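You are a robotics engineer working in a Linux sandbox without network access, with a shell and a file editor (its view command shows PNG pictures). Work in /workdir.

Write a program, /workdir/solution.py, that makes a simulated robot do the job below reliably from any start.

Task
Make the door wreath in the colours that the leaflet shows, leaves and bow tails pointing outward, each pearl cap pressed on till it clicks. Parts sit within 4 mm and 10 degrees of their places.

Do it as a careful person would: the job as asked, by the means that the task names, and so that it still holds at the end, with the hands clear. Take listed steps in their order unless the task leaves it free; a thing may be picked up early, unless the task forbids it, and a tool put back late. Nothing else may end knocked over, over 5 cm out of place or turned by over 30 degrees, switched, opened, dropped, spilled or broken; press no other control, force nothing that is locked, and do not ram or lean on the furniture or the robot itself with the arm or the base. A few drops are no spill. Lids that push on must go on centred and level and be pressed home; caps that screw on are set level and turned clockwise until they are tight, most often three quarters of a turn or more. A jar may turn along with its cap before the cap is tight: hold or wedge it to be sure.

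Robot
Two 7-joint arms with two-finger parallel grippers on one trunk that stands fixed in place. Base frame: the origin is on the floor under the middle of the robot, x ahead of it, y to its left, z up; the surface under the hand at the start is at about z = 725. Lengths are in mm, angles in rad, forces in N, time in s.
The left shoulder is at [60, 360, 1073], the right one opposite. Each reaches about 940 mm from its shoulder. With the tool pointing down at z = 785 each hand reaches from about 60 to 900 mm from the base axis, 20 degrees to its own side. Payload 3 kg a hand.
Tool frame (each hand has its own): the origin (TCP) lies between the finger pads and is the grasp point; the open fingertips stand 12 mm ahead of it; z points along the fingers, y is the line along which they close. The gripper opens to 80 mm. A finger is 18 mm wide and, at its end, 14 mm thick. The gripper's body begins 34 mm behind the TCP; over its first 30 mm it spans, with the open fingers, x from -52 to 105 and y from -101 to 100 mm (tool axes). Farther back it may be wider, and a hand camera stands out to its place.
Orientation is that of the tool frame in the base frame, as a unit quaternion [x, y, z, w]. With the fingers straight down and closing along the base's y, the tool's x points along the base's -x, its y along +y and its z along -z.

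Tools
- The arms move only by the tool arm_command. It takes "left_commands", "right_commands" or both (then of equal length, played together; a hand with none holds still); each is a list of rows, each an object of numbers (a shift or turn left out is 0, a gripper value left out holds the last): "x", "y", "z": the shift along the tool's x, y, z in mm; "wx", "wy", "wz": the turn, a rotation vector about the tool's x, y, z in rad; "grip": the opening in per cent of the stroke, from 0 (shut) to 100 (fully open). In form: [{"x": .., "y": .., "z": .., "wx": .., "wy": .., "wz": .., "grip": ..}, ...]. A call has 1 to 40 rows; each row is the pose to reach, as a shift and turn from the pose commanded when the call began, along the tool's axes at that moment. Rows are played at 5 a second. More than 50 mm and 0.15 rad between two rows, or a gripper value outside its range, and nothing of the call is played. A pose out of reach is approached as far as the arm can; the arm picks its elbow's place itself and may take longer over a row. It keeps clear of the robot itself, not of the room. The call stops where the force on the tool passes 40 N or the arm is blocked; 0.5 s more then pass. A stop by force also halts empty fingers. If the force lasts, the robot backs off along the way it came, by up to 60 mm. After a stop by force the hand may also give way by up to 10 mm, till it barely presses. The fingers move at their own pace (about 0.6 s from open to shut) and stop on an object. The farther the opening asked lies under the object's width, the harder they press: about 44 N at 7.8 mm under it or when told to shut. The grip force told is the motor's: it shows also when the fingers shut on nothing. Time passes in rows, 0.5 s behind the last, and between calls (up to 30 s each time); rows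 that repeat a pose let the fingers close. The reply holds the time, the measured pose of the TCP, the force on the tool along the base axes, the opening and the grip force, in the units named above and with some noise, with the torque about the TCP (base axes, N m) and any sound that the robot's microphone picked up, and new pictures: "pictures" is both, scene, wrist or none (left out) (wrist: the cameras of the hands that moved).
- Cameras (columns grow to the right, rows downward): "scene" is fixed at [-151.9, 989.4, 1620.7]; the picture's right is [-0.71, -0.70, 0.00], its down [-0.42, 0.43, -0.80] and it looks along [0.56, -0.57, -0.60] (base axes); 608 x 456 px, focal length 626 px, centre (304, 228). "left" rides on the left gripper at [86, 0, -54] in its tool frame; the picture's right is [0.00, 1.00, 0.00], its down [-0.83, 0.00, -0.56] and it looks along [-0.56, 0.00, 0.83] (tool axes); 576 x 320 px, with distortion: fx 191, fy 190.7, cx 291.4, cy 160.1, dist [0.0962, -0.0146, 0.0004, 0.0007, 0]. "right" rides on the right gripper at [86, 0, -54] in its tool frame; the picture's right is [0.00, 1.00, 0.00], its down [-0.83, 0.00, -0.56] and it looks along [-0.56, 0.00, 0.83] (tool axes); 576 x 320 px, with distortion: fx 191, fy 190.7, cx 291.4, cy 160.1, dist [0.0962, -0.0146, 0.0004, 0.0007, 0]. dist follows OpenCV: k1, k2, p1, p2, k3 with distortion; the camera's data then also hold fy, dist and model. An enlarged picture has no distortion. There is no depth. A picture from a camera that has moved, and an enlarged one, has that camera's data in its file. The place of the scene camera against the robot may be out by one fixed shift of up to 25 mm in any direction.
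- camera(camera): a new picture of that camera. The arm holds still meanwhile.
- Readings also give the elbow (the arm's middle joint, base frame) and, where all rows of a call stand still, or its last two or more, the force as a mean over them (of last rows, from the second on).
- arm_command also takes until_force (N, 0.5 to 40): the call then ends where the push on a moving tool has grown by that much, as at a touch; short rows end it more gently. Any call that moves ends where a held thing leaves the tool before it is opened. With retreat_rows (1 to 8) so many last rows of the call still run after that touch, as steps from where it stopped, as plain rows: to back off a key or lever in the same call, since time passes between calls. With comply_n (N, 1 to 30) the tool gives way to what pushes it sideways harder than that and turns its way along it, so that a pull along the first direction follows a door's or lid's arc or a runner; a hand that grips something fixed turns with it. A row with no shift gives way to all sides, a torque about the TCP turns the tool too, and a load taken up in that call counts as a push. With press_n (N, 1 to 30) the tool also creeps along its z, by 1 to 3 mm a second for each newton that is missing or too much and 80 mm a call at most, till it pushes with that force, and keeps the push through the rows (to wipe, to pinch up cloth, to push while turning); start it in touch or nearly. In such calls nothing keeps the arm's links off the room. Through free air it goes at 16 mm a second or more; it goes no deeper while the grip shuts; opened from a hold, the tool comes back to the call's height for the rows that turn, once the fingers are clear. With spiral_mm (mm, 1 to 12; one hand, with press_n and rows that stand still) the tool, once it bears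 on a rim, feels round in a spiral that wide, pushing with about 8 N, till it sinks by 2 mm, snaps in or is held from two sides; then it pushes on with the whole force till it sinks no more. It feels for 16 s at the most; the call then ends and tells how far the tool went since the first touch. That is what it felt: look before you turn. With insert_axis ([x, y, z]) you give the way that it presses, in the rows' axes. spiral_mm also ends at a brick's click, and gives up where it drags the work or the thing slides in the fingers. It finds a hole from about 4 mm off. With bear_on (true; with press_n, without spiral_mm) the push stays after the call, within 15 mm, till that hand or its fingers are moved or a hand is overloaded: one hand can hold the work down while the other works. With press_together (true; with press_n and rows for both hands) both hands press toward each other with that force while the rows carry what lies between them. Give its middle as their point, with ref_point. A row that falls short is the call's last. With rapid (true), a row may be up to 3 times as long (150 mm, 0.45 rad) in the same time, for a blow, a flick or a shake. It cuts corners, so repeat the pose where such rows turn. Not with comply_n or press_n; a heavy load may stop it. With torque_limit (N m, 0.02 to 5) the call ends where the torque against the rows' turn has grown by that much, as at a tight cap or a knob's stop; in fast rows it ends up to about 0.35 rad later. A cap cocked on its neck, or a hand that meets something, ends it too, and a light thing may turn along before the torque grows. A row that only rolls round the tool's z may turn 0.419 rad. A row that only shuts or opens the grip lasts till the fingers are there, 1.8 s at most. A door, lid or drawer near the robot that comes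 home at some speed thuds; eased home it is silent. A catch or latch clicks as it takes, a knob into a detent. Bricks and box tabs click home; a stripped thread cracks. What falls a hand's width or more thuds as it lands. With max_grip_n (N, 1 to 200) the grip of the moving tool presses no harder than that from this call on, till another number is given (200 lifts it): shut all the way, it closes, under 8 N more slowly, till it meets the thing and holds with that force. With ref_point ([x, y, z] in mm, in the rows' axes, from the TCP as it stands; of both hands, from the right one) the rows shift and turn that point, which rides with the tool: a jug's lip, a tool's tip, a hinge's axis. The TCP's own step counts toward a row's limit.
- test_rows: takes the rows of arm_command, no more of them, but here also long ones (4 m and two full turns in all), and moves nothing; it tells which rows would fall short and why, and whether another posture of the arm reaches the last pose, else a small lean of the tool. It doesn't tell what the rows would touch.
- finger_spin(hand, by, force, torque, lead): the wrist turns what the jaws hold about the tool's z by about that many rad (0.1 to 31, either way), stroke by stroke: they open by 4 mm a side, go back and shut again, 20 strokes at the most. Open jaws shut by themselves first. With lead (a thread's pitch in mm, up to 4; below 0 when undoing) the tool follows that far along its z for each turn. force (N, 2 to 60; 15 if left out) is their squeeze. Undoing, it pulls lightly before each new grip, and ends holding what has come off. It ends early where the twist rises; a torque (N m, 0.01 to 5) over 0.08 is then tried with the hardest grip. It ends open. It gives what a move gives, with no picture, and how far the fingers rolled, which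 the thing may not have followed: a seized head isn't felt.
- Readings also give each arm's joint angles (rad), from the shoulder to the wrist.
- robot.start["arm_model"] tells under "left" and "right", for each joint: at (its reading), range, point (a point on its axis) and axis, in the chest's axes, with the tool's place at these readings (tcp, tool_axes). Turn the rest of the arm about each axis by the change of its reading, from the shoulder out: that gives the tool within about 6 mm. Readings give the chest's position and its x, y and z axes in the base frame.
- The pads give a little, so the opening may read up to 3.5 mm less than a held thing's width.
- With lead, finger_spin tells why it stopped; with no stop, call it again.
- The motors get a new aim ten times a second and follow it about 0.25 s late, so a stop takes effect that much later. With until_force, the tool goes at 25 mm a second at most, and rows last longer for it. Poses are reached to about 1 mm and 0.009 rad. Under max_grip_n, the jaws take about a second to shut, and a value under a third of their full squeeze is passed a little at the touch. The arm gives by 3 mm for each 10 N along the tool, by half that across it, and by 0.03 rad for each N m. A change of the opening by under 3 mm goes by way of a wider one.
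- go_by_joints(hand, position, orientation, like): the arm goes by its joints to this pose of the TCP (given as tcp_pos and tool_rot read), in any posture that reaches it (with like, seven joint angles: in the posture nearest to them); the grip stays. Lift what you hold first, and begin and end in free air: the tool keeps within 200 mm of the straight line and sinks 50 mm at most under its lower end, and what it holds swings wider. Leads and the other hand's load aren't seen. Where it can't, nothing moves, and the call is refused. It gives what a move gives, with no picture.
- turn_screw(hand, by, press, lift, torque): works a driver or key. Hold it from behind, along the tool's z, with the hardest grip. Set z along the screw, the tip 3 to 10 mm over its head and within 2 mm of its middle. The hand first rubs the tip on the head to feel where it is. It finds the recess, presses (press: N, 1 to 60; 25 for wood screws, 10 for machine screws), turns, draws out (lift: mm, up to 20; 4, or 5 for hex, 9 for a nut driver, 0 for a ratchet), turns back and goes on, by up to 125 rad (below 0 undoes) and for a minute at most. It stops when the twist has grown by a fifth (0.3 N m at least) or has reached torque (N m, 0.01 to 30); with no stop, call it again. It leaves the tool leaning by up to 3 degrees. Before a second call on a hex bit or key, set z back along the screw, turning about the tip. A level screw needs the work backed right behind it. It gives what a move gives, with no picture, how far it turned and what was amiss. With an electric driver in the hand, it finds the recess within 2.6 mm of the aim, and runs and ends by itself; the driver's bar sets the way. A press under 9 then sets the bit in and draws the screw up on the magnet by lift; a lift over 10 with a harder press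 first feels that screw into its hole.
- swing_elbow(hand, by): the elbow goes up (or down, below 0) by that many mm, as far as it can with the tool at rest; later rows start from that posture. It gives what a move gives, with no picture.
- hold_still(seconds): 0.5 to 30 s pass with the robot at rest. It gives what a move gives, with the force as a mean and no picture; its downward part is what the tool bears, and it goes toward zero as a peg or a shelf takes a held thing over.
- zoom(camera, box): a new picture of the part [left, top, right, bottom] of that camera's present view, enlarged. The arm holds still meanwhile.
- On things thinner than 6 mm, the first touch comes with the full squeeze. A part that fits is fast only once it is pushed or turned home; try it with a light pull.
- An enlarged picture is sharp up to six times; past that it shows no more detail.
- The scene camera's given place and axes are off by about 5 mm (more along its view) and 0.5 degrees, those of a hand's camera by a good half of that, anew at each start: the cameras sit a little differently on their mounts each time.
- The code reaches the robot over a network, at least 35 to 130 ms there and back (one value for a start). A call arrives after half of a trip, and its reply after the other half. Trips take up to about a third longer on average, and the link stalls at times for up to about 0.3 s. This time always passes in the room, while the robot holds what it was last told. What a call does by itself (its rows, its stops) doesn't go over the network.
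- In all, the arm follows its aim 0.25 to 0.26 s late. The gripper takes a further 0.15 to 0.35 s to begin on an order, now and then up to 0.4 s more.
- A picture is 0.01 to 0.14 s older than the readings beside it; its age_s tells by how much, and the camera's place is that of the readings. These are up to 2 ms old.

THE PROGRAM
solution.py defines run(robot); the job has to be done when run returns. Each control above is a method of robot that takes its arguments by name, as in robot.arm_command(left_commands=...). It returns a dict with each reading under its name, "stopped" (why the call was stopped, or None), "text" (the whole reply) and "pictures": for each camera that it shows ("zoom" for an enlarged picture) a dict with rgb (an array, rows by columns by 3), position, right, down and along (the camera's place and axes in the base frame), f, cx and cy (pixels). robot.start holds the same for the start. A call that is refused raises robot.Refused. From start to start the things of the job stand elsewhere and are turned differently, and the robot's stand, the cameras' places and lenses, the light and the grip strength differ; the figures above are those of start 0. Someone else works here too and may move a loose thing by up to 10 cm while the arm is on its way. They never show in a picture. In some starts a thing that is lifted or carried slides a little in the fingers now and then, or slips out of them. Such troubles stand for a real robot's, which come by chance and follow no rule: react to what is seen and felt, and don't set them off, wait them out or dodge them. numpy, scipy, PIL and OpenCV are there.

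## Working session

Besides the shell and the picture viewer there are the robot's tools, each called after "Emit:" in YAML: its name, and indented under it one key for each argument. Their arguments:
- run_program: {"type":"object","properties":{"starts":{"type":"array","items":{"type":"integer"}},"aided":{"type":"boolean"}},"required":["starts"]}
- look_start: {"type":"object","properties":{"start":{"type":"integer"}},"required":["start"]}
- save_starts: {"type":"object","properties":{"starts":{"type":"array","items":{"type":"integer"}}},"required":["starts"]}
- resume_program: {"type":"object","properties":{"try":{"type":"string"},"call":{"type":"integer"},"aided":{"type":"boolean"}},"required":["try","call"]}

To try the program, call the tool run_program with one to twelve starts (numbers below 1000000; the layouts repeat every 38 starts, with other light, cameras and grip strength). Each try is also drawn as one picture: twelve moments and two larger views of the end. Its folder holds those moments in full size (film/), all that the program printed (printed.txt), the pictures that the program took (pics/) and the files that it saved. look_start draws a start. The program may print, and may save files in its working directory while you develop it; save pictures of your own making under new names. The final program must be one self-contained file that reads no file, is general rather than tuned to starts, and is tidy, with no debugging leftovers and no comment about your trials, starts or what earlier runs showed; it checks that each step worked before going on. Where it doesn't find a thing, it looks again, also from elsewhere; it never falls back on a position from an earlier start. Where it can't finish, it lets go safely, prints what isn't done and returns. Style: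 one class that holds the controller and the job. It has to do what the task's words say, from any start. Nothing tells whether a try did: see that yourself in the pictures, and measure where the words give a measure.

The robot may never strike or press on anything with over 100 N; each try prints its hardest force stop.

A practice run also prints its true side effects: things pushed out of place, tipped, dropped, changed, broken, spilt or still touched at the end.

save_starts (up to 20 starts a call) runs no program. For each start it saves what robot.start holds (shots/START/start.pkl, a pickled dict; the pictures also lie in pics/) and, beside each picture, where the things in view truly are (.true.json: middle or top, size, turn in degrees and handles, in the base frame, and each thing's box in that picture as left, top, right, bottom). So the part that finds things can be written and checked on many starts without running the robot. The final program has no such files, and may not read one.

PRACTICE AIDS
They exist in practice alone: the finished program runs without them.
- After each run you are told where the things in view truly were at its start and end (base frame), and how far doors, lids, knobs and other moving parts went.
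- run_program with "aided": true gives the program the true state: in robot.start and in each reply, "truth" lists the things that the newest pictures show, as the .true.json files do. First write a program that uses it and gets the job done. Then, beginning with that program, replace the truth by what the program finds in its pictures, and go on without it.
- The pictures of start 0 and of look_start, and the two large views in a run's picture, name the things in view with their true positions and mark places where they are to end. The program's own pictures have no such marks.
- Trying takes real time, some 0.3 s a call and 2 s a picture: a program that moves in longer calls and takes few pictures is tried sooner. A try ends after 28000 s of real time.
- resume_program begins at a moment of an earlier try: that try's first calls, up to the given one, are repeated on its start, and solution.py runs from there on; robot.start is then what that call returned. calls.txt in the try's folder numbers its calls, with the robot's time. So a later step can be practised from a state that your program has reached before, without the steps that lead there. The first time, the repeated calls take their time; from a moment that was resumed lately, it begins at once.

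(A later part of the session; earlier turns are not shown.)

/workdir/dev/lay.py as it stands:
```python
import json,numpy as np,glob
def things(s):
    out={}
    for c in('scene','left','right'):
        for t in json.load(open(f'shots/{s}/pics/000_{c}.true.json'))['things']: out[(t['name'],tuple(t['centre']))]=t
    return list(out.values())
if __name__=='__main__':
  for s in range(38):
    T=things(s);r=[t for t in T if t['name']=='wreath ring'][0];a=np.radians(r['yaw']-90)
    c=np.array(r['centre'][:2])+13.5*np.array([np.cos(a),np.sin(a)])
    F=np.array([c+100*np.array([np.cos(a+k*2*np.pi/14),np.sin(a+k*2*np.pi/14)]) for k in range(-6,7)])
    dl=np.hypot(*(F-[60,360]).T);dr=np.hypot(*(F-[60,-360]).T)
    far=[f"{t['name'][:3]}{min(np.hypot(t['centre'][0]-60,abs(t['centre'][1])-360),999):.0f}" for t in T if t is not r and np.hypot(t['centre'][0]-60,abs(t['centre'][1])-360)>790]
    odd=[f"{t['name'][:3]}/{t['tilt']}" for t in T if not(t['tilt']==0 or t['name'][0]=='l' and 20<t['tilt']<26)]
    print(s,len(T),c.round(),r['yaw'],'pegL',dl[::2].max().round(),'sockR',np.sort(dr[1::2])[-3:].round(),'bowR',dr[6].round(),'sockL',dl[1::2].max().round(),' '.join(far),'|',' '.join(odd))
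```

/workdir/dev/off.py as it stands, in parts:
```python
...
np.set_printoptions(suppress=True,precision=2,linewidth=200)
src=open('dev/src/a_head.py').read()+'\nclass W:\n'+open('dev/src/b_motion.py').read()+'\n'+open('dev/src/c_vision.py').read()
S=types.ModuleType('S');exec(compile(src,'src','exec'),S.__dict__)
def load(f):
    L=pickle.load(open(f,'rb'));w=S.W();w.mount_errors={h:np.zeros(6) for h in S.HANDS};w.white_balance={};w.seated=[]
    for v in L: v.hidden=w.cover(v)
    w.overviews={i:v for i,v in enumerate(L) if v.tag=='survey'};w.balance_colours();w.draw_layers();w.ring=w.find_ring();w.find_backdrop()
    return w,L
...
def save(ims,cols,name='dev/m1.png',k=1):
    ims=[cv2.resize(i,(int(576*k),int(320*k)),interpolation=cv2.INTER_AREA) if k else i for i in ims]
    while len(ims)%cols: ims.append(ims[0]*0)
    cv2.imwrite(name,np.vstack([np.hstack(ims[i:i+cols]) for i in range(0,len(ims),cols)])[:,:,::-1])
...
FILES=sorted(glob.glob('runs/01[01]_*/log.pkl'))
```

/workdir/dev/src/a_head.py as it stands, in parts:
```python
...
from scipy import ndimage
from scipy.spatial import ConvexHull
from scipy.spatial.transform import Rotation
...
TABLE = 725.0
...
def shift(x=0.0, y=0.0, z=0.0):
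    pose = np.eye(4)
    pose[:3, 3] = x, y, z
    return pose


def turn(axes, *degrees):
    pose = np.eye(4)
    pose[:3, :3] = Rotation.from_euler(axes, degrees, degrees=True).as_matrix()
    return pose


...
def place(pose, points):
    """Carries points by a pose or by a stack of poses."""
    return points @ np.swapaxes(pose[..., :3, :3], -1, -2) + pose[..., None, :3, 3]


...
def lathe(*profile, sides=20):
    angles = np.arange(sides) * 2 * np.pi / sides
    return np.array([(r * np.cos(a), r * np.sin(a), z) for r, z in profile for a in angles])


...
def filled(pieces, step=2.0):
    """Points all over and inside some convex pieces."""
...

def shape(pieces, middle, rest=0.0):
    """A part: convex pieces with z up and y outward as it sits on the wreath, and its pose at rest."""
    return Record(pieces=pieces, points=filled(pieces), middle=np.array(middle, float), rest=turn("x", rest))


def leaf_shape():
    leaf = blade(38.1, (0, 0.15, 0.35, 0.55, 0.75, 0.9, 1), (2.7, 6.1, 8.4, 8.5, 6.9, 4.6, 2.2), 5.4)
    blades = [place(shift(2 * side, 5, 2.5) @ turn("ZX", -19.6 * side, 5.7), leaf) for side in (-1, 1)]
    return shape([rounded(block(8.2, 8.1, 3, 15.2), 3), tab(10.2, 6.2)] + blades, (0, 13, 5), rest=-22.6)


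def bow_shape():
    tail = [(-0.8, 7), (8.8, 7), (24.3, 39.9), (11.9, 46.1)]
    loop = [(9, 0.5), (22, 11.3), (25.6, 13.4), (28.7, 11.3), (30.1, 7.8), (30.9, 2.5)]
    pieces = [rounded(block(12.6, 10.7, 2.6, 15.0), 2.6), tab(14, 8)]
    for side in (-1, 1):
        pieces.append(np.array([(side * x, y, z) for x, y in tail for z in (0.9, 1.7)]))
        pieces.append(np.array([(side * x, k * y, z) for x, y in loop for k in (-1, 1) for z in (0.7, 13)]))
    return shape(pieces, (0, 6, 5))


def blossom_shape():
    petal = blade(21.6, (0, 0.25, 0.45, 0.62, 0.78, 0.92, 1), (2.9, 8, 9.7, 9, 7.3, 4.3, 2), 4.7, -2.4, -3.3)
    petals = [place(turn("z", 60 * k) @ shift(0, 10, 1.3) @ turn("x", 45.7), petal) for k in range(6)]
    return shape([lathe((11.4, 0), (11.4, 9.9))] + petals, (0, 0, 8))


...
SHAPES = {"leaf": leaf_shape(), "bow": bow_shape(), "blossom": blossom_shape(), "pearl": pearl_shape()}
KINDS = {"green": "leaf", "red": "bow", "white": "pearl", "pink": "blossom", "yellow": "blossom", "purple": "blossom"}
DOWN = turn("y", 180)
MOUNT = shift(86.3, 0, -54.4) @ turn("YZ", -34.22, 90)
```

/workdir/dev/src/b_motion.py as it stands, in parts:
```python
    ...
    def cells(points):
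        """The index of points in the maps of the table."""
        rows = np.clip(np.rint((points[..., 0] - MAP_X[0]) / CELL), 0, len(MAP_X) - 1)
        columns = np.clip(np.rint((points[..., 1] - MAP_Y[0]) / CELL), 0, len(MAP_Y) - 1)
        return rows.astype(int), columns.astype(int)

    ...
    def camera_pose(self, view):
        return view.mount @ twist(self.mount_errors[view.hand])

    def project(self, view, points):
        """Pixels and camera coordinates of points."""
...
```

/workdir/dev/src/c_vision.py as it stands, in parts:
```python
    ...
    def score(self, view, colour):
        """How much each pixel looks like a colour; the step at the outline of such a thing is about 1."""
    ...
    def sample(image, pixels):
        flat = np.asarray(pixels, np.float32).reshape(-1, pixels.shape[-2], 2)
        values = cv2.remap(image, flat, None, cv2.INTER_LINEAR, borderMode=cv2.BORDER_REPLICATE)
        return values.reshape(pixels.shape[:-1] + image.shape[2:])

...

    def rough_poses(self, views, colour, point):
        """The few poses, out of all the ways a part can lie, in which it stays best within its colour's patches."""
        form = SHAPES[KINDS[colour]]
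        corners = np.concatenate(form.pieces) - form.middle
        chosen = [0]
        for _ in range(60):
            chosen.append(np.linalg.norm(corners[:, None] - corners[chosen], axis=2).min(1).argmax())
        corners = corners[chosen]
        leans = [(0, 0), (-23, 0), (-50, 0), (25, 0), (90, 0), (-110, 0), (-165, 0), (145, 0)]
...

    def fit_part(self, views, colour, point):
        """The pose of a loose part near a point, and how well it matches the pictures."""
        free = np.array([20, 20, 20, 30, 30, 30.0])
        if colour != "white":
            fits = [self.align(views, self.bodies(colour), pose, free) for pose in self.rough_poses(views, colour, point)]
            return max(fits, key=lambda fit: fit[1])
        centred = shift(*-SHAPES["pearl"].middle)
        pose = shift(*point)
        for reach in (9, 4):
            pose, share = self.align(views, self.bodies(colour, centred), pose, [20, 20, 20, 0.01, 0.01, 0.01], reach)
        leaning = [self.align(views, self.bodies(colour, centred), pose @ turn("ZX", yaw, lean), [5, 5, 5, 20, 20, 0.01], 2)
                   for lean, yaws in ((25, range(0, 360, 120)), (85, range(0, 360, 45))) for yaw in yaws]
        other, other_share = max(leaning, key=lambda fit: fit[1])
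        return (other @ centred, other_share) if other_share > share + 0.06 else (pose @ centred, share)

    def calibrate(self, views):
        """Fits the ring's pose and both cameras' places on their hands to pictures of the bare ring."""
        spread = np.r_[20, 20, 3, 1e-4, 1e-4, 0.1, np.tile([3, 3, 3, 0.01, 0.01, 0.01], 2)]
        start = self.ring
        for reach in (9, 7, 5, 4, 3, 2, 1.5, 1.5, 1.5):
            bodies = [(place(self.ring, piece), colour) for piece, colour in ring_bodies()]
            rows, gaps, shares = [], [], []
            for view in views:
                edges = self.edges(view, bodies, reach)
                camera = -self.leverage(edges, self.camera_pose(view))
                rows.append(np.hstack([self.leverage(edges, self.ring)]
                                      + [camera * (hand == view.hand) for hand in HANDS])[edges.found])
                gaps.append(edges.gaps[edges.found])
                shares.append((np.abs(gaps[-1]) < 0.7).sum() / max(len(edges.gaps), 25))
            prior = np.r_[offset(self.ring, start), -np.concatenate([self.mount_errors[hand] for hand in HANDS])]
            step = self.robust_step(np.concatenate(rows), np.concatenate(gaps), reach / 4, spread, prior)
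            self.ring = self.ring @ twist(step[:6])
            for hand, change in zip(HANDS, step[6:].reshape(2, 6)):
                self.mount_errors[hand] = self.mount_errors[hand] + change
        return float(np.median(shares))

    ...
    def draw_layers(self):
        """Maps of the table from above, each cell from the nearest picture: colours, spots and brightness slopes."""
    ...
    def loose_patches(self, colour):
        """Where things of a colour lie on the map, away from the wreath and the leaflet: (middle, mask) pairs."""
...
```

View /workdir/dev/m1.png

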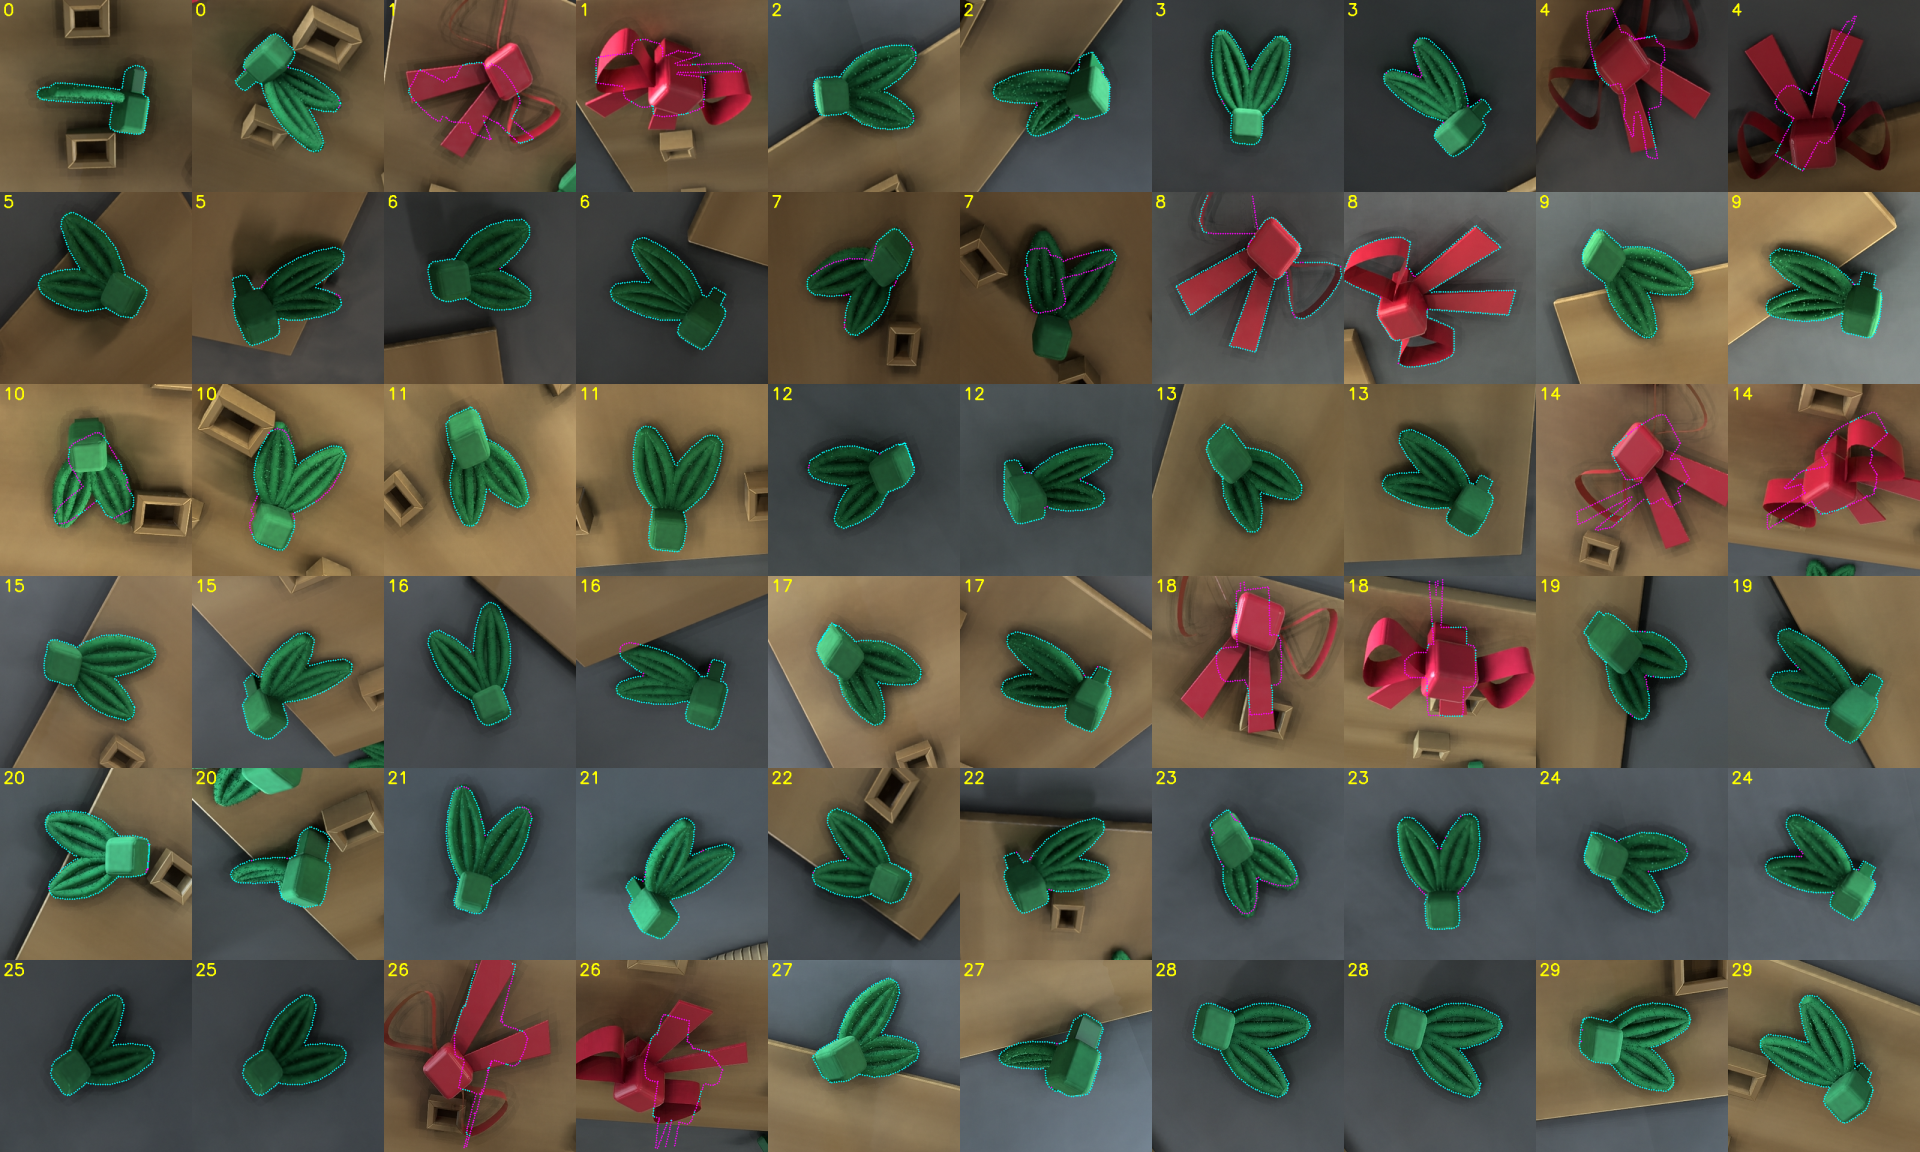

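```bash
cd /workdir; python - <<'E'
p='dev/src/c_vision.py';s=open(p).read()
a=s.index('    def rough_poses');b=s.index('    def fit_part')
new='''    def silhouette(self, view, colour, point):
        """The patch of a colour nearest to a point: the distance field round it and its reach in all directions."""
        patch = cv2.morphologyEx((self.score(view, colour) > 0.5).astype(np.uint8), cv2.MORPH_CLOSE, np.ones((5, 5)))
        labels = ndimage.label(patch)[0]
        solid = np.argwhere(cv2.erode(patch, np.ones((9, 9))))
        if not len(solid):
            return None
        nearest = solid[np.linalg.norm(solid[:, ::-1] - self.project(view, point[None])[0], axis=1).argmin()]
        patch = ndimage.binary_fill_holes(labels == labels[tuple(nearest)])
        away = cv2.GaussianBlur(ndimage.distance_transform_edt(~(patch | view.hidden)).astype(np.float32), (0, 0), 1.5)
        pixels = np.argwhere(patch)[:, ::-1]
        ways = lathe((1, 0), sides=24)[:, :2]
        return Record(field=np.dstack([away, np.gradient(away, axis=1), np.gradient(away, axis=0)]), ways=ways,
                      reach=(pixels @ ways.T).max(0))

    def rough_poses(self, views, colour, point):
        """The few poses, out of all the ways a part can lie, in which it best fills its patches in the pictures."""
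        form = SHAPES[KINDS[colour]]
        corners = spread_out(np.concatenate(form.pieces) - form.middle, 60)
        poses = np.array([shift(*point) @ turn("ZXY", yaw, *lean) for lean in LEANS for yaw in range(0, 360, 25)])
        patches = [self.silhouette(view, colour, point) for view in views]
        if None in patches:
            return []
        for iteration in range(14):
            rows, gaps = [], []
            arms = corners @ poses[:, :3, :3].transpose(0, 2, 1)
            for view, patch in zip(views, patches):
                pixels, seen = self.project(view, arms + poses[:, None, :3, 3])
                values = self.sample(patch.field, pixels)
                reach = pixels @ patch.ways.T
                short = np.maximum(patch.reach - reach.max(1), 0)
                ways = np.concatenate([-values[..., 1:], patch.ways * (short[..., None] > 0)], 1)
                ways = ways @ self.camera_pose(view)[:3, :2].T
                levers = np.concatenate([arms, np.take_along_axis(arms, reach.argmax(1)[..., None], 1)], 1)
                rows.append(np.concatenate([ways, np.cross(levers, ways) / 20 * (iteration > 1)], 2))
                gaps.append(np.c_[values[..., 0], short] * seen[..., 2].mean(1, keepdims=True) / view.focus[0])
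            rows, gaps = np.concatenate(rows, 1), np.concatenate(gaps, 1)
            weighted = rows.transpose(0, 2, 1) / (1 + (gaps[:, None] / 5) ** 2)
            step = np.linalg.solve(weighted @ rows + np.eye(6), weighted @ gaps[..., None])[..., 0]
            poses[:, :3, :3] = Rotation.from_rotvec(step[:, 3:] / 20).as_matrix() @ poses[:, :3, :3]
            poses[:, :3, 3] += step[:, :3]
        lowest = place(poses, corners)[..., 2].min(1)
        misfit = np.log1p(gaps).mean(1) + 0.02 * np.maximum(np.abs(lowest - TABLE - 8) - 12, 0)
        best = []
        for pose in poses[np.argsort(misfit)[:80]]:
            cloud = place(pose, corners)
            if all(np.linalg.norm(cloud[:, None] - other, axis=2).min(1).max() > 4.5 for _, other in best):
                best.append((pose, place(pose, form.points - form.middle)))
        return [pose @ shift(*-form.middle) for pose, _ in best[:4]]

'''
s=s[:a]+new+s[b:]
s=s.replace("return max(fits, key=lambda fit: fit[1])\n        centred","return max(fits, key=lambda fit: fit[1], default=(None, 0.0))\n        centred")
open(p,'w').write(s)
p='dev/src/a_head.py';s=open(p).read()
s=s.replace('''def shape(''','''def spread_out(points, count):
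    """Some of the points, as far from each other as can be."""
    chosen = [0]
    while len(chosen) < count:
        chosen.append(np.linalg.norm(points[:, None] - points[chosen], axis=2).min(1).argmax())
    return points[chosen]


def shape(''')
s=s.replace('''DOWN = turn''','''LEANS = [(pitch, 0) for pitch in (0, -25, -55, 25, 90, -110, -165, 145)]
LEANS += [(pitch, side * roll) for pitch, roll in ((-15, 35), (20, 60), (20, 90), (0, 135)) for side in (-1, 1)]
DOWN = turn''')
open(p,'w').write(s)
E
python dev/t_part.py | awk '{print}' | cut -c1-110
```

```text
0 010_start20 white 2 q 1.00 d [-0.3  0.5  0.3] tilt 0/0 yaw -32 low 733.3 0.3s
1 010_start20 white 2 q 0.95 d [ 0.2 -0.   0. ] tilt 0/0 yaw -103 low 725.0 0.3s
2 010_start20 yellow 2 q 0.97 d [-0.1 -0.5 -1.5] tilt 22/22 yaw 87 low 724.9 0.8s
3 010_start20 pink 2 q 0.84 d [-0.1  0.1 -1.3] tilt 2/0 yaw -150 low 723.3 0.7s
4 010_start20 green 2 q 0.98 d [ 0.2 -1.  -0.7] tilt 75/75 yaw -1 low 732.3 1.1s
5 010_start20 red 2 q 0.18 d [ 13.9   4.8 -12. ] tilt 28/0 yaw -112 low 716.5 8.6s
6 010_start20 green 2 q 0.96 d [-0.6 -0.5 -0.8] tilt 10/12 yaw 0 low 724.0 1.2s
7 010_start20 green 2 q 0.90 d [-0.7  0.2  0.1] tilt 23/23 yaw -0 low 724.8 1.7s
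8 010_start23 white 2 q 1.00 d [-0.3 -0.7  0.5] tilt 0/0 yaw 20 low 725.5 0.3s
9 010_start23 white 2 q 0.99 d [-0.2  0.4  0.5] tilt 0/0 yaw -55 low 733.5 0.3s
10 010_start23 yellow 2 q 0.91 d [ 0.6  0.2 -1.4] tilt 18/18 yaw -151 low 724.8 0.7s
11 010_start23 pink 2 q 0.82 d [ 0.5  0.2 -0.7] tilt 2/0 yaw -90 low 723.8 0.7s
12 010_start23 red 2 q 0.80 d [0.1 0.2 1. ] tilt 16/17 yaw 180 low 725.4 8.5s
13 010_start23 green 2 q 0.97 d [ 0.1 -0.1  1.1] tilt 25/25 yaw 0 low 731.5 1.7s
14 010_start23 green 2 q 1.00 d [ 0.8 -0.3  0.4] tilt 23/23 yaw -0 low 725.2 1.8s
15 010_start23 green 2 q 1.00 d [0.8 0.  0.4] tilt 22/23 yaw -0 low 733.0 1.4s
16 010_start5 white 2 q 1.00 d [ 0.4 -0.   0.4] tilt 0/0 yaw -50 low 725.4 0.3s
17 010_start5 pink 2 q 0.79 d [-0.4 -0.7 -1.2] tilt 26/26 yaw 31 low 725.3 0.8s
18 010_start5 pink 2 q 0.87 d [-0.   0.4 -0.7] tilt 0/0 yaw -90 low 732.1 0.8s
19 010_start5 yellow 2 q 0.83 d [-0.   0.2 -1.2] tilt 1/0 yaw -90 low 723.5 0.8s
20 010_start5 red 2 q 0.21 d [-8.3  0.1 11.7] tilt 58/0 yaw -158 low 724.0 9.1s
21 010_start5 green 2 q 1.00 d [-0.2 -0.1  0. ] tilt 11/11 yaw 0 low 725.0 1.5s
22 010_start5 green 2 q 0.94 d [ 0.9 -0.2  0. ] tilt 23/23 yaw 1 low 732.7 1.4s
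23 010_start5 green 2 q 1.00 d [-0.5 -0.9  0. ] tilt 23/23 yaw 0 low 732.8 1.4s
24 011_start1 white 2 q 1.00 d [-0.   0.1  0.1] tilt 0/0 yaw 54 low 733.1 0.3s
25 011_start1 white 2 q 1.00 d [-0.2  0.   0.2] tilt 0/0 yaw -20 low 733.2 0.3s
26 011_start1 pink 1 q 0.89 d [ 0.9 -0.  -0.1] tilt 14/12 yaw -89 low 724.6 1.0s
27 011_start1 green 2 q 0.96 d [-0.4 -0.5  0.1] tilt 22/23 yaw 1 low 724.8 1.2s
28 011_start1 green 2 q 1.00 d [-0.1  0.3 -0.2] tilt 22/23 yaw -0 low 732.6 1.2s
29 011_start11 white 2 q 1.00 d [-0.2  0.2  0.4] tilt 0/0 yaw -26 low 733.4 0.3s
30 011_start11 white 2 q 1.00 d [ 0.5 -0.2  0.5] tilt 0/0 yaw -24 low 725.5 0.3s
31 011_start11 purple 2 q 0.74 d [ 0.3 -0.4 -0.9] tilt 11/11 yaw 89 low 724.2 0.7s
32 011_start11 pink 2 q 0.92 d [-0.4  0.2 -1.2] tilt 0/0 yaw -30 low 731.6 0.7s
33 011_start11 red 2 q 0.11 d [ 7.8 -0.6 -6.9] tilt 43/0 yaw -86 low 712.5 5.5s
34 011_start11 green 2 q 1.00 d [-0.2 -0.6 -0.1] tilt 11/11 yaw 0 low 724.8 1.5s
35 011_start11 green 2 q 0.92 d [0.1 0.4 0.1] tilt 23/23 yaw -0 low 724.9 1.6s
36 011_start11 green 2 q 0.99 d [-0.6  0.  -0. ] tilt 23/23 yaw -1 low 732.8 1.1s
37 011_start19 white 2 q 1.00 d [-0.3 -0.4  0.7] tilt 0/0 yaw 93 low 733.7 0.3s
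38 011_start19 purple 2 q 0.92 d [ 0.1 -0.4 -0.9] tilt 31/31 yaw 147 low 724.8 0.6s
39 011_start19 yellow 2 q 0.97 d [-0.4 -0.5 -0.9] tilt 1/0 yaw -150 low 723.8 0.6s
40 011_start19 purple 2 q 0.86 d [-0.4 -0.2 -0.4] tilt 1/0 yaw -30 low 724.2 0.6s
41 011_start19 red 2 q 0.20 d [  9.3   7.8 -13.7] tilt 26/0 yaw -113 low 718.7 5.6s
42 011_start19 green 2 q 0.94 d [-0.1  0.7 -0.3] tilt 33/34 yaw -1 low 724.7 1.1s
43 011_start19 green 2 q 0.96 d [-0.8  0.6  0.7] tilt 28/28 yaw 0 low 729.3 1.5s
44 011_start19 green 2 q 0.92 d [ 0.7 -0.1 -0.5] tilt 22/23 yaw -1 low 724.3 1.8s
45 011_start27 white 2 q 1.00 d [ 0.  -0.1  0.1] tilt 0/0 yaw 21 low 725.1 0.3s
46 011_start27 white 2 q 1.00 d [0.1 0.1 0.2] tilt 0/0 yaw 67 low 725.2 0.3s
47 011_start27 purple 2 q 0.97 d [ 0.2 -0.3 -1.6] tilt 3/3 yaw -90 low 731.8 0.7s
48 011_start27 purple 2 q 0.96 d [ 0.1  0.2 -1. ] tilt 1/1 yaw 90 low 731.7 0.7s
49 011_start27 green 2 q 0.97 d [-0.2 -0.4 -0.6] tilt 24/24 yaw -0 low 731.7 1.5s
50 011_start27 green 2 q 0.98 d [ 0.5 -0.6 -0.1] tilt 23/23 yaw 0 low 724.7 1.8s
51 011_start27 green 2 q 0.96 d [-0.9 -0.9 -0.3] tilt 22/23 yaw 0 low 724.3 1.8s
52 011_start27 green 1 q 1.00 d [ 0.  -0.2  1. ] tilt 21/23 yaw -0 low 725.4 2.2s
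53 011_start30 white 2 q 0.25 d [0.3 0.  2.3] tilt 0/0 yaw 77 low 735.3 0.3s
54 011_start30 white 2 q 0.98 d [-0.6 -0.3  1.9] tilt 0/0 yaw 121 low 726.9 0.3s
55 011_start30 pink 2 q 0.88 d [-0.4 -0.2 -0. ] tilt 1/0 yaw -30 low 724.6 0.6s
56 011_start30 yellow 2 q 0.91 d [-0.3 -0.6 -0.3] tilt 1/0 yaw -30 low 724.4 0.7s
57 011_start30 red 2 q 0.16 d [-9.2 11.6  7. ] tilt 139/0 yaw -58 low 734.6 7.8s
58 011_start30 green 2 q 0.99 d [-0.  -0.7  2.6] tilt 34/35 yaw 0 low 726.4 1.8s
59 011_start30 green 1 q 1.00 d [-0.4  0.3  3.1] tilt 23/23 yaw -0 low 727.8 2.4s
60 011_start30 green 2 q 0.99 d [-0.1  0.5  1.2] tilt 23/23 yaw -0 low 734.0 1.6s
61 011_start34 white 2 q 1.00 d [-0.4  0.2 -0.1] tilt 0/0 yaw -82 low 732.9 0.3s
62 011_start34 white 2 q 0.90 d [-0.1  0.4 -0.3] tilt 0/0 yaw -5 low 724.7 0.3s
63 011_start34 pink 2 q 0.82 d [-0.1 -0.  -1.2] tilt 1/0 yaw -150 low 723.4 0.7s
64 011_start34 yellow 2 q 0.94 d [-0.2  0.3 -1.4] tilt 0/0 yaw 150 low 731.4 0.7s
65 011_start34 green 2 q 0.96 d [-0.1 -0.7 -1.5] tilt 98/98 yaw 1 low 726.0 1.2s
66 011_start34 red 2 q 0.78 d [-0.5 -0.1 -0.6] tilt 0/0 yaw 180 low 732.6 6.7s
67 011_start34 green 2 q 0.95 d [ 0.4  0.  -0.5] tilt 11/11 yaw 0 low 724.5 2.3s
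68 011_start34 green 2 q 0.98 d [-0.5 -0.8 -0.9] tilt 11/11 yaw 0 low 724.0 1.8s
69 011_start35 white 2 q 1.00 d [-0.3  0.1  0.8] tilt 0/0 yaw -126 low 725.8 0.3s
70 011_start35 white 2 q 1.00 d [-0.4 -0.  -0.2] tilt 0/0 yaw -173 low 724.8 0.3s
71 011_start35 pink 2 q 0.91 d [ 0.1  0.3 -1.1] tilt 1/0 yaw -150 low 723.5 0.7s
72 011_start35 yellow 2 q 0.97 d [-0.4  0.3 -1.3] tilt 0/0 yaw 150 low 731.5 0.7s
73 011_start35 green 2 q 0.95 d [-1.3 -0.  -0.5] tilt 90/90 yaw -0 low 725.3 2.0s
74 011_start35 green 2 q 0.99 d [-0.1 -0.3  0.1] tilt 24/23 yaw -1 low 724.5 1.6s
75 011_start35 green 2 q 0.99 d [ 0.3  0.1 -0.1] tilt 22/23 yaw -0 low 724.6 1.7s
76 011_start35 green 2 q 0.97 d [-0.3  0.1 -0.5] tilt 23/23 yaw 0 low 732.4 1.4s
77 011_start9 white 2 q 0.99 d [-0.6 -0.2  0.2] tilt 0/0 yaw -117 low 725.2 0.3s
78 011_start9 white 2 q 1.00 d [-0.1 -0.   0.6] tilt 0/0 yaw -25 low 725.6 0.3s
79 011_start9 yellow 2 q 0.94 d [ 0.5 -0.4 -0.1] tilt 2/2 yaw 90 low 732.4 0.7s
80 011_start9 pink 2 q 0.76 d [ 0.1  0.1 -0.5] tilt 2/0 yaw 29 low 724.1 0.7s
81 011_start9 green 2 q 0.97 d [-0.7  0.  -0.4] tilt 90/90 yaw -0 low 725.1 1.4s
82 011_start9 green 2 q 0.99 d [ 0.7 -0.1  0.2] tilt 33/34 yaw -0 low 727.7 1.1s
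83 011_start9 green 2 q 0.99 d [0.  0.7 0.4] tilt 22/23 yaw 0 low 725.1 2.3s
```

```bash
cd /workdir; python - <<'E'
p='dev/src/c_vision.py';s=open(p).read()
s=s.replace('''        corners = spread_out(np.concatenate(form.pieces) - form.middle, 60)
''','''        corners, solid = form.corners - form.middle, form.solid
''')
s=s.replace('''                values = self.sample(patch.field, pixels)
''','''                values = self.sample(patch.field, pixels) * solid[:, None]
''')
s=s.replace('''        best = []
        for pose in poses[np.argsort(misfit)[:80]]:
            cloud = place(pose, corners)
            if all(np.linalg.norm(cloud[:, None] - other, axis=2).min(1).max() > 4.5 for _, other in best):
                best.append((pose, place(pose, form.points - form.middle)))
        return [pose @ shift(*-form.middle) for pose, _ in best[:4]]
''','''        best = []
        for pose in poses[np.argsort(misfit)[:80]] @ shift(*-form.middle):
            if len(best) < 4 and all(form.tree.query(place(np.linalg.inv(other) @ pose, form.corners))[0].max() > 4
                                     for other in best):
                best.append(pose)
        return best
''')
open(p,'w').write(s)
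p='dev/src/a_head.py';s=open(p).read()
a=s.index('def shape(');b=s.index('def leaf_shape')
s=s[:a]+'''def shape(pieces, middle, rest=0.0, hollow=()):
    """A part: convex pieces with z up and y outward as it sits on the wreath, and its pitch at rest."""
    solid = spread_out(np.concatenate(pieces), 60)
    corners = np.concatenate([solid, *hollow])
    pieces = pieces + list(hollow)
    points = filled(pieces)
    return Record(pieces=pieces, corners=corners, solid=np.arange(len(corners)) < len(solid), points=points,
                  tree=cKDTree(points), middle=np.array(middle, float), rest=turn("x", rest))


'''+s[b:]
s=s.replace("import ConvexHull","import ConvexHull, cKDTree")
a=s.index('    for side in (-1, 1):\n        pieces.append');b=s.index('def blossom_shape')
s=s[:a]+'''    pieces += [np.array([(side * x, y, z) for x, y in tail for z in (0.9, 1.7)]) for side in (-1, 1)]
    loops = [np.array([(side * x, k * y, z) for x, y in loop for k in (-1, 1) for z in (0.7, 13)]) for side in (-1, 1)]
    return shape(pieces, (0, 6, 5), hollow=loops)


'''+s[b:]
s=s.replace('shift(0, 10, 1.3) @ turn("x", 45.7), petal) for k in range(6)]\n    return shape([lathe((11.4, 0), (11.4, 9.9))] + petals,','shift(0, 10, 0.3) @ turn("x", 45.7), petal) for k in range(6)]\n    petals = [np.maximum(points, [-99, -99, 0]) for points in petals]\n    return shape([lathe((11.4, 0), (11.4, 9.4))] + petals,')
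open(p,'w').write(s)
E
python dev/t_part.py red,pink,yellow,purple | cut -c1-110
```

```text
0 010_start20 yellow 2 q 0.97 d [-0.1 -0.1 -0.5] tilt 22/22 yaw 87 low 724.9 0.3s
1 010_start20 pink 2 q 0.83 d [-0.1  0.1 -0.1] tilt 2/0 yaw -150 low 725.4 0.3s
2 010_start20 red 2 q 0.85 d [-0.3  0.  -0.1] tilt 0/0 yaw 180 low 733.1 0.5s
3 010_start23 yellow 2 q 0.92 d [ 0.2  0.2 -0.3] tilt 18/18 yaw -151 low 725.2 0.3s
4 010_start23 pink 2 q 0.81 d [0.5 0.2 0.4] tilt 2/0 yaw -30 low 725.9 0.3s
5 010_start23 red 2 q 0.80 d [0.1 0.2 1. ] tilt 16/17 yaw 180 low 725.4 0.5s
6 010_start5 pink 2 q 0.79 d [-0.5 -0.2 -0.1] tilt 26/26 yaw -84 low 725.2 0.3s
7 010_start5 pink 2 q 0.88 d [-0.   0.4  0.4] tilt 0/0 yaw -30 low 734.3 0.3s
8 010_start5 yellow 2 q 0.84 d [-0.1  0.2 -0.1] tilt 1/0 yaw -150 low 725.6 0.3s
9 010_start5 red 2 q 0.88 d [-0.2 -0.6  0.1] tilt 1/0 yaw 180 low 725.1 0.5s
10 011_start1 pink 1 q 0.89 d [ 1.2 -0.   1.1] tilt 14/12 yaw 30 low 725.4 0.2s
11 011_start11 purple 2 q 0.75 d [ 0.5 -0.4  0.2] tilt 11/11 yaw -30 low 725.3 0.3s
12 011_start11 pink 2 q 0.92 d [-0.3  0.2 -0.2] tilt 0/0 yaw -30 low 733.7 0.3s
13 011_start11 red 2 q 0.69 d [-0.2  0.1  0.4] tilt 0/0 yaw -180 low 733.5 0.5s
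14 011_start19 purple 2 q 0.91 d [0.1 0.2 0. ] tilt 31/31 yaw 147 low 724.7 0.3s
15 011_start19 yellow 2 q 0.96 d [-0.4 -0.5  0.3] tilt 1/0 yaw -150 low 725.9 0.3s
16 011_start19 purple 2 q 0.84 d [-0.4 -0.2  0.7] tilt 1/0 yaw -30 low 726.3 0.3s
17 011_start19 red 2 q 0.78 d [-0.5 -0.3  0.4] tilt 0/0 yaw 180 low 733.7 0.5s
18 011_start27 purple 2 q 0.98 d [ 0.2 -0.2 -0.5] tilt 3/3 yaw -90 low 733.8 0.3s
19 011_start27 purple 2 q 0.97 d [0.1 0.2 0.1] tilt 1/1 yaw 150 low 733.7 0.3s
20 011_start30 pink 2 q 0.87 d [-0.4 -0.2  1.1] tilt 1/0 yaw -30 low 726.8 0.3s
21 011_start30 yellow 2 q 0.92 d [-0.3 -0.6  0.9] tilt 1/0 yaw 90 low 726.6 0.3s
22 011_start30 red 2 q 0.73 d [-0.   0.   1.3] tilt 0/0 yaw -180 low 734.4 0.5s
23 011_start34 pink 2 q 0.82 d [-0.1  0.  -0.1] tilt 1/0 yaw -150 low 725.6 0.3s
24 011_start34 yellow 2 q 0.93 d [-0.2  0.3 -0.3] tilt 0/0 yaw 90 low 733.6 0.3s
25 011_start34 red 2 q 0.78 d [-0.5 -0.1 -0.6] tilt 0/0 yaw 180 low 732.6 0.5s
26 011_start35 pink 2 q 0.89 d [0.1 0.3 0. ] tilt 1/0 yaw -90 low 725.7 0.3s
27 011_start35 yellow 2 q 0.98 d [-0.4  0.3 -0.2] tilt 0/0 yaw 150 low 733.7 0.3s
28 011_start9 yellow 2 q 0.93 d [ 0.5 -0.4  1. ] tilt 2/2 yaw 90 low 734.4 0.3s
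29 011_start9 pink 2 q 0.75 d [0.1 0.1 0.6] tilt 2/0 yaw 29 low 726.2 0.3s
```

```bash
cd /workdir; sed -i 's/shift(0, 10, 0.3) @ turn("x", 45.7)/shift(0, 10, 1.1) @ turn("x", 45.7)/; s/lathe((11.4, 0), (11.4, 9.4))/lathe((11.4, 0), (11.4, 9.9))/' dev/src/a_head.py
cat > dev/t_leaf.py <<'E'
import sys;sys.path.insert(0,'dev')
from off import *
ims=[]
for f in FILES[:6]:
    w,L=load(f);w.ring,w.mount_errors=pickle.load(open(f[:-7]+'cal.pkl','rb'))
    for tag in('leaflet','leafletz'):
        v=[v for v in L if v.tag==tag][0]
        g=np.stack(np.meshgrid(np.arange(230,-230,-1.),np.arange(330,-10,-1.)),-1)
        P=S.place(w.leaflet@S.turn('y',30),np.dstack([g[...,0]*0,g[...,0],g[...,1]]))
        ims.append(w.sample(v.rgb,w.project(v,P)[0]))
save(ims,4,k=0)
E
python dev/t_leaf.py
```

```text
(no output)
```

View /workdir/dev/m1.png

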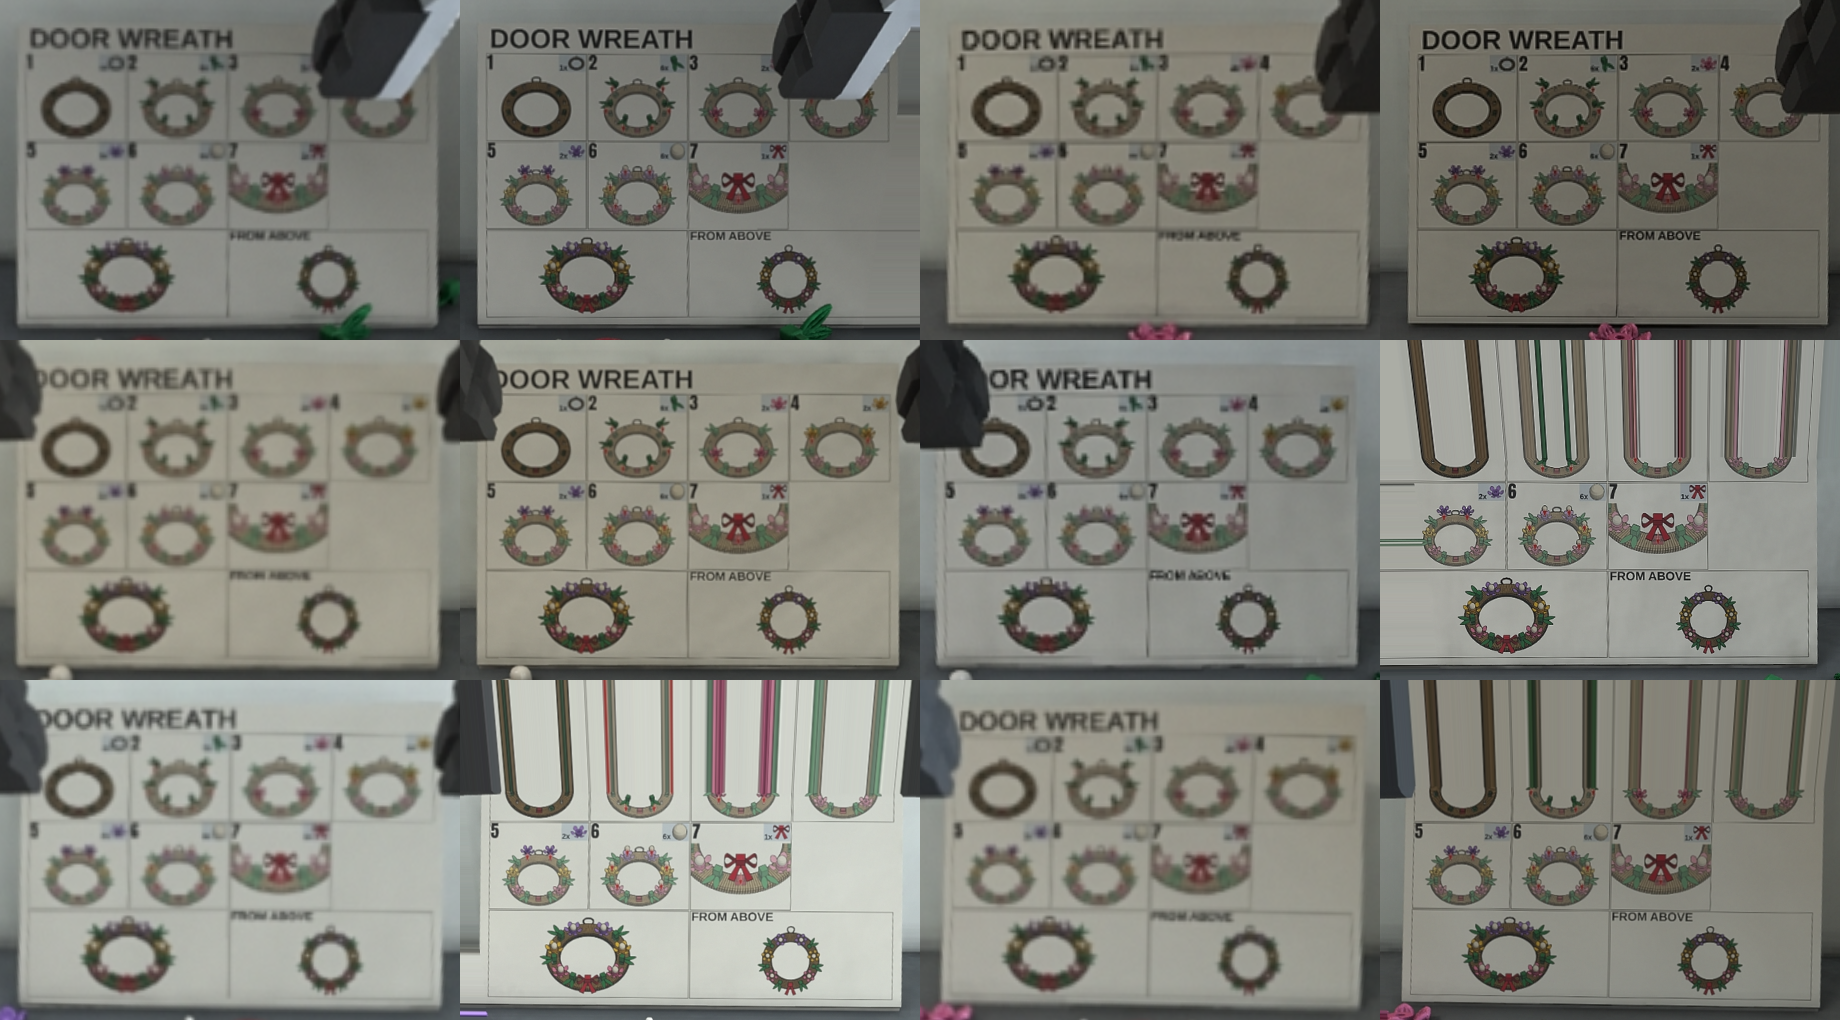

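```bash
cd /workdir; sed -i 's/spread = np.r_\[20, 20, 3, 1e-4/spread = np.r_[20, 20, 0.02, 1e-4/' dev/src/c_vision.py
cat > dev/t_pearl.py <<'E'
import sys;sys.path.insert(0,'dev')
from off import *
from lay import things
ims=[]
for f in FILES:
    w,L=load(f);q=w.calibrate([v for v in L if v.tag=='ring']);w.draw_layers();pickle.dump((w.ring,w.mount_errors),open(f[:-7]+'cal.pkl','wb'))
    print(f,w.ring[:3,3],*[(w.mount_errors[h]*[1,1,1,57,57,57]).round(1) for h in S.HANDS])
    for p in w.loose_patches('white'):
        r,c=int(p.cells[0].mean()),int(p.cells[1].mean())
        for v in sorted(w.overviews.values(),key=lambda v:np.linalg.norm(w.project(v,p.point[None])[0]-[288,105]))[:1]:
            g=np.stack(np.meshgrid(np.arange(-30,30,.75),np.arange(-30,30,.75),[0]),-1)[:,:,0]+p.point
            im=w.sample(v.rgb,w.project(v,g)[0]).copy()
        ev=np.linalg.eigvalsh(np.cov(np.array(p.cells)))
        cv2.putText(im,'%d,%d'%tuple(p.point[:2]),(0,10),0,.4,(255,255,0));cv2.putText(im,'%d %.1f %.1f'%(len(p.cells[0])*4,(ev[1]/ev[0])**.5,w.layers['white'][p.cells].mean()),(0,77),0,.36,(0,255,0));ims.append(im)
save(ims,16,k=0)
E
python dev/t_pearl.py
```

```text
runs/010_start20/log.pkl [643.97  31.14 725.  ] [ 1.2 -1.   3.   0.1  0.2 -0.1] [-0.5  1.3 -1.9  0.1  0.1  0.1]
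runs/010_start23/log.pkl [529.48  31.26 725.  ] [-1.2  1.9  0.5 -0.2 -0.3  0.1] [ 0.7 -0.1  5.7  0.  -0.   0. ]
runs/010_start5/log.pkl [649.92  33.36 725.  ] [-0.  -0.9 -0.1 -0.1 -0.1  0.3] [ 2.3  0.4  4.4  0.3 -0.  -0. ]
runs/011_start1/log.pkl [629.3  135.98 725.  ] [ 0.2  2.9  6.4  0.5 -0.  -0.4] [ 0.7 -0.2 -1.7 -0.   0.3  0.2]
runs/011_start11/log.pkl [664.13  77.38 725.  ] [-2.5  1.2 -4.   0.1  0.   0.2] [ 2.3 -1.4  1.3  0.3 -0.2 -0.2]
runs/011_start19/log.pkl [701.47  86.95 725.  ] [ 0.   2.6 -1.5 -0.3 -0.2  0.3] [-1.4 -2.3  7.4  0.1 -0.4 -0.1]
runs/011_start27/log.pkl [691.5  108.11 725.  ] [-1.5  0.9  4.6  0.2 -0.1 -0.1] [-0.3  0.5 -4.6  0.3  0.1  0.1]
runs/011_start30/log.pkl [451.25  98.31 725.  ] [-0.2 -0.6  0.6 -0.2  0.1 -0.1] [ 0.7 -0.1  6.9 -0.2  0.1  0.1]
runs/011_start34/log.pkl [623.22 132.26 725.  ] [ 4.   1.2  0.1 -0.2 -0.2  0.1] [-1.1 -3.1 -0.4 -0.2  0.3  0.2]
runs/011_start35/log.pkl [714.33 111.36 725.  ] [ 1.6  1.7 -1.5 -0.1  0.   0.1] [ 1.4 -0.7  1.5  0.3  0.1  0. ]
runs/011_start9/log.pkl [643.91 131.11 725.  ] [ 0.   0.8 -2.3 -0.1  0.2 -0.1] [ 1.4  1.5  0.9 -0.1 -0.  -0.1]
```

View /workdir/dev/m1.png

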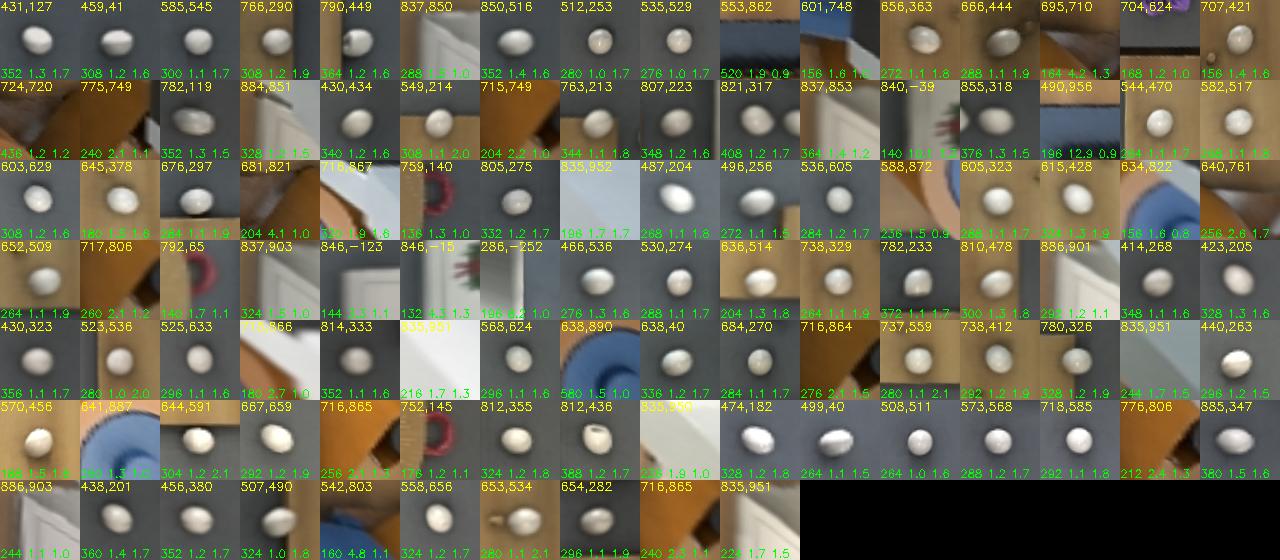

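```bash
cd /workdir; df -h . | tail -1; du -sh runs; grep -h -m3 "heard" runs/009_start13/*.txt | head -5; head -c 1500 runs/009_start13/calls.txt; python - <<'E'
import pickle,numpy as np
s=pickle.load(open('/workdir/shots/0/start.pkl','rb'));print(s.keys());print(np.round(s['arm_model']['left']['range'],2).tolist())
E
```

```text
/dev/vda        252G  2.1G   80G   3% /
556M	runs
in -1 [665.5 128.8 767.2] F [-4.2, 2.2, 9.5] M [0.02, -0.01, -0.04] w 17.5 31.0 ['heard: snap']
open [667.  127.4 767.3] F [-2.5, -1.5, 7.9] M [-0.09, 0.06, -0.01] w 27.2 0.1 ['heard: pop']
1 2.2 s go_by_joints
2 4.2 s arm_command
3 7.5 s go_by_joints
4 8.6 s hold_still
5 8.6 s zoom
6 10.4 s arm_command
7 12.7 s arm_command
8 14.7 s arm_command
9 14.7 s zoom
10 17.6 s go_by_joints
11 18.6 s go_by_joints
12 19.6 s hold_still
13 19.6 s zoom
14 21.2 s arm_command
15 22.6 s arm_command
16 24.0 s arm_command
17 25.3 s arm_command
18 26.7 s arm_command
19 28.0 s arm_command
20 29.4 s arm_command
21 30.7 s arm_command
22 32.1 s arm_command
23 33.5 s arm_command
24 34.8 s arm_command
25 36.2 s arm_command
26 36.2 s zoom
27 38.8 s arm_command
28 40.6 s arm_command
29 40.6 s zoom
30 43.2 s go_by_joints
31 44.8 s arm_command
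32 45.8 s go_by_joints
33 46.9 s hold_still
34 46.9 s zoom
35 48.9 s arm_command
36 51.2 s arm_command
37 53.2 s arm_command
38 53.2 s zoom
39 55.9 s go_by_joints
40 56.8 s go_by_joints
41 57.8 s hold_still
42 57.9 s zoom
43 59.5 s arm_command
44 60.8 s arm_command
45 62.2 s arm_command
46 63.5 s arm_command
47 64.9 s arm_command
48 66.2 s arm_command
49 67.6 s arm_command
50 68.9 s arm_command
51 70.3 s arm_command
52 71.7 s arm_command
53 73.0 s arm_command
54 74.4 s arm_command
55 74.4 s zoom
56 77.2 s arm_command
57 79.0 s arm_command
58 79.0 s zoom
59 82.9 s go_by_joints
60 84.7 s go_by_joints
61 86.3 s arm_command
62 87.5 s go_by_joints
63 88.5 s hold_still
64 88.5 s zoom
65 90.5 s arm_command
66 93.5 s arm_command
67 95.6 s arm_command
68 95.7 s zoom
69 98.9 s go_by_joints
70 99.8 s go_by_joints
71 100.9 s hold_still
72 100.9 s zoom
73 102.5 s adict_keys(['stopped', 'text', 'clock', 'left_tcp_pos', 'left_tool_rot', 'left_contact_force', 'left_moment', 'left_grip_width', 'left_gripper_force', 'left_joint angles', 'left_elbow', 'right_tcp_pos', 'right_tool_rot', 'right_contact_force', 'right_moment', 'right_grip_width', 'right_gripper_force', 'right_joint angles', 'right_elbow', 'chest position', 'chest axes', 'pictures', 'arm_model'])
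[[-2.86, 2.86], [-1.73, 1.73], [-2.86, 2.86], [0.1, 3.04], [-2.86, 2.86], [-0.58, 3.12], [-3.65, 2.08]]
```

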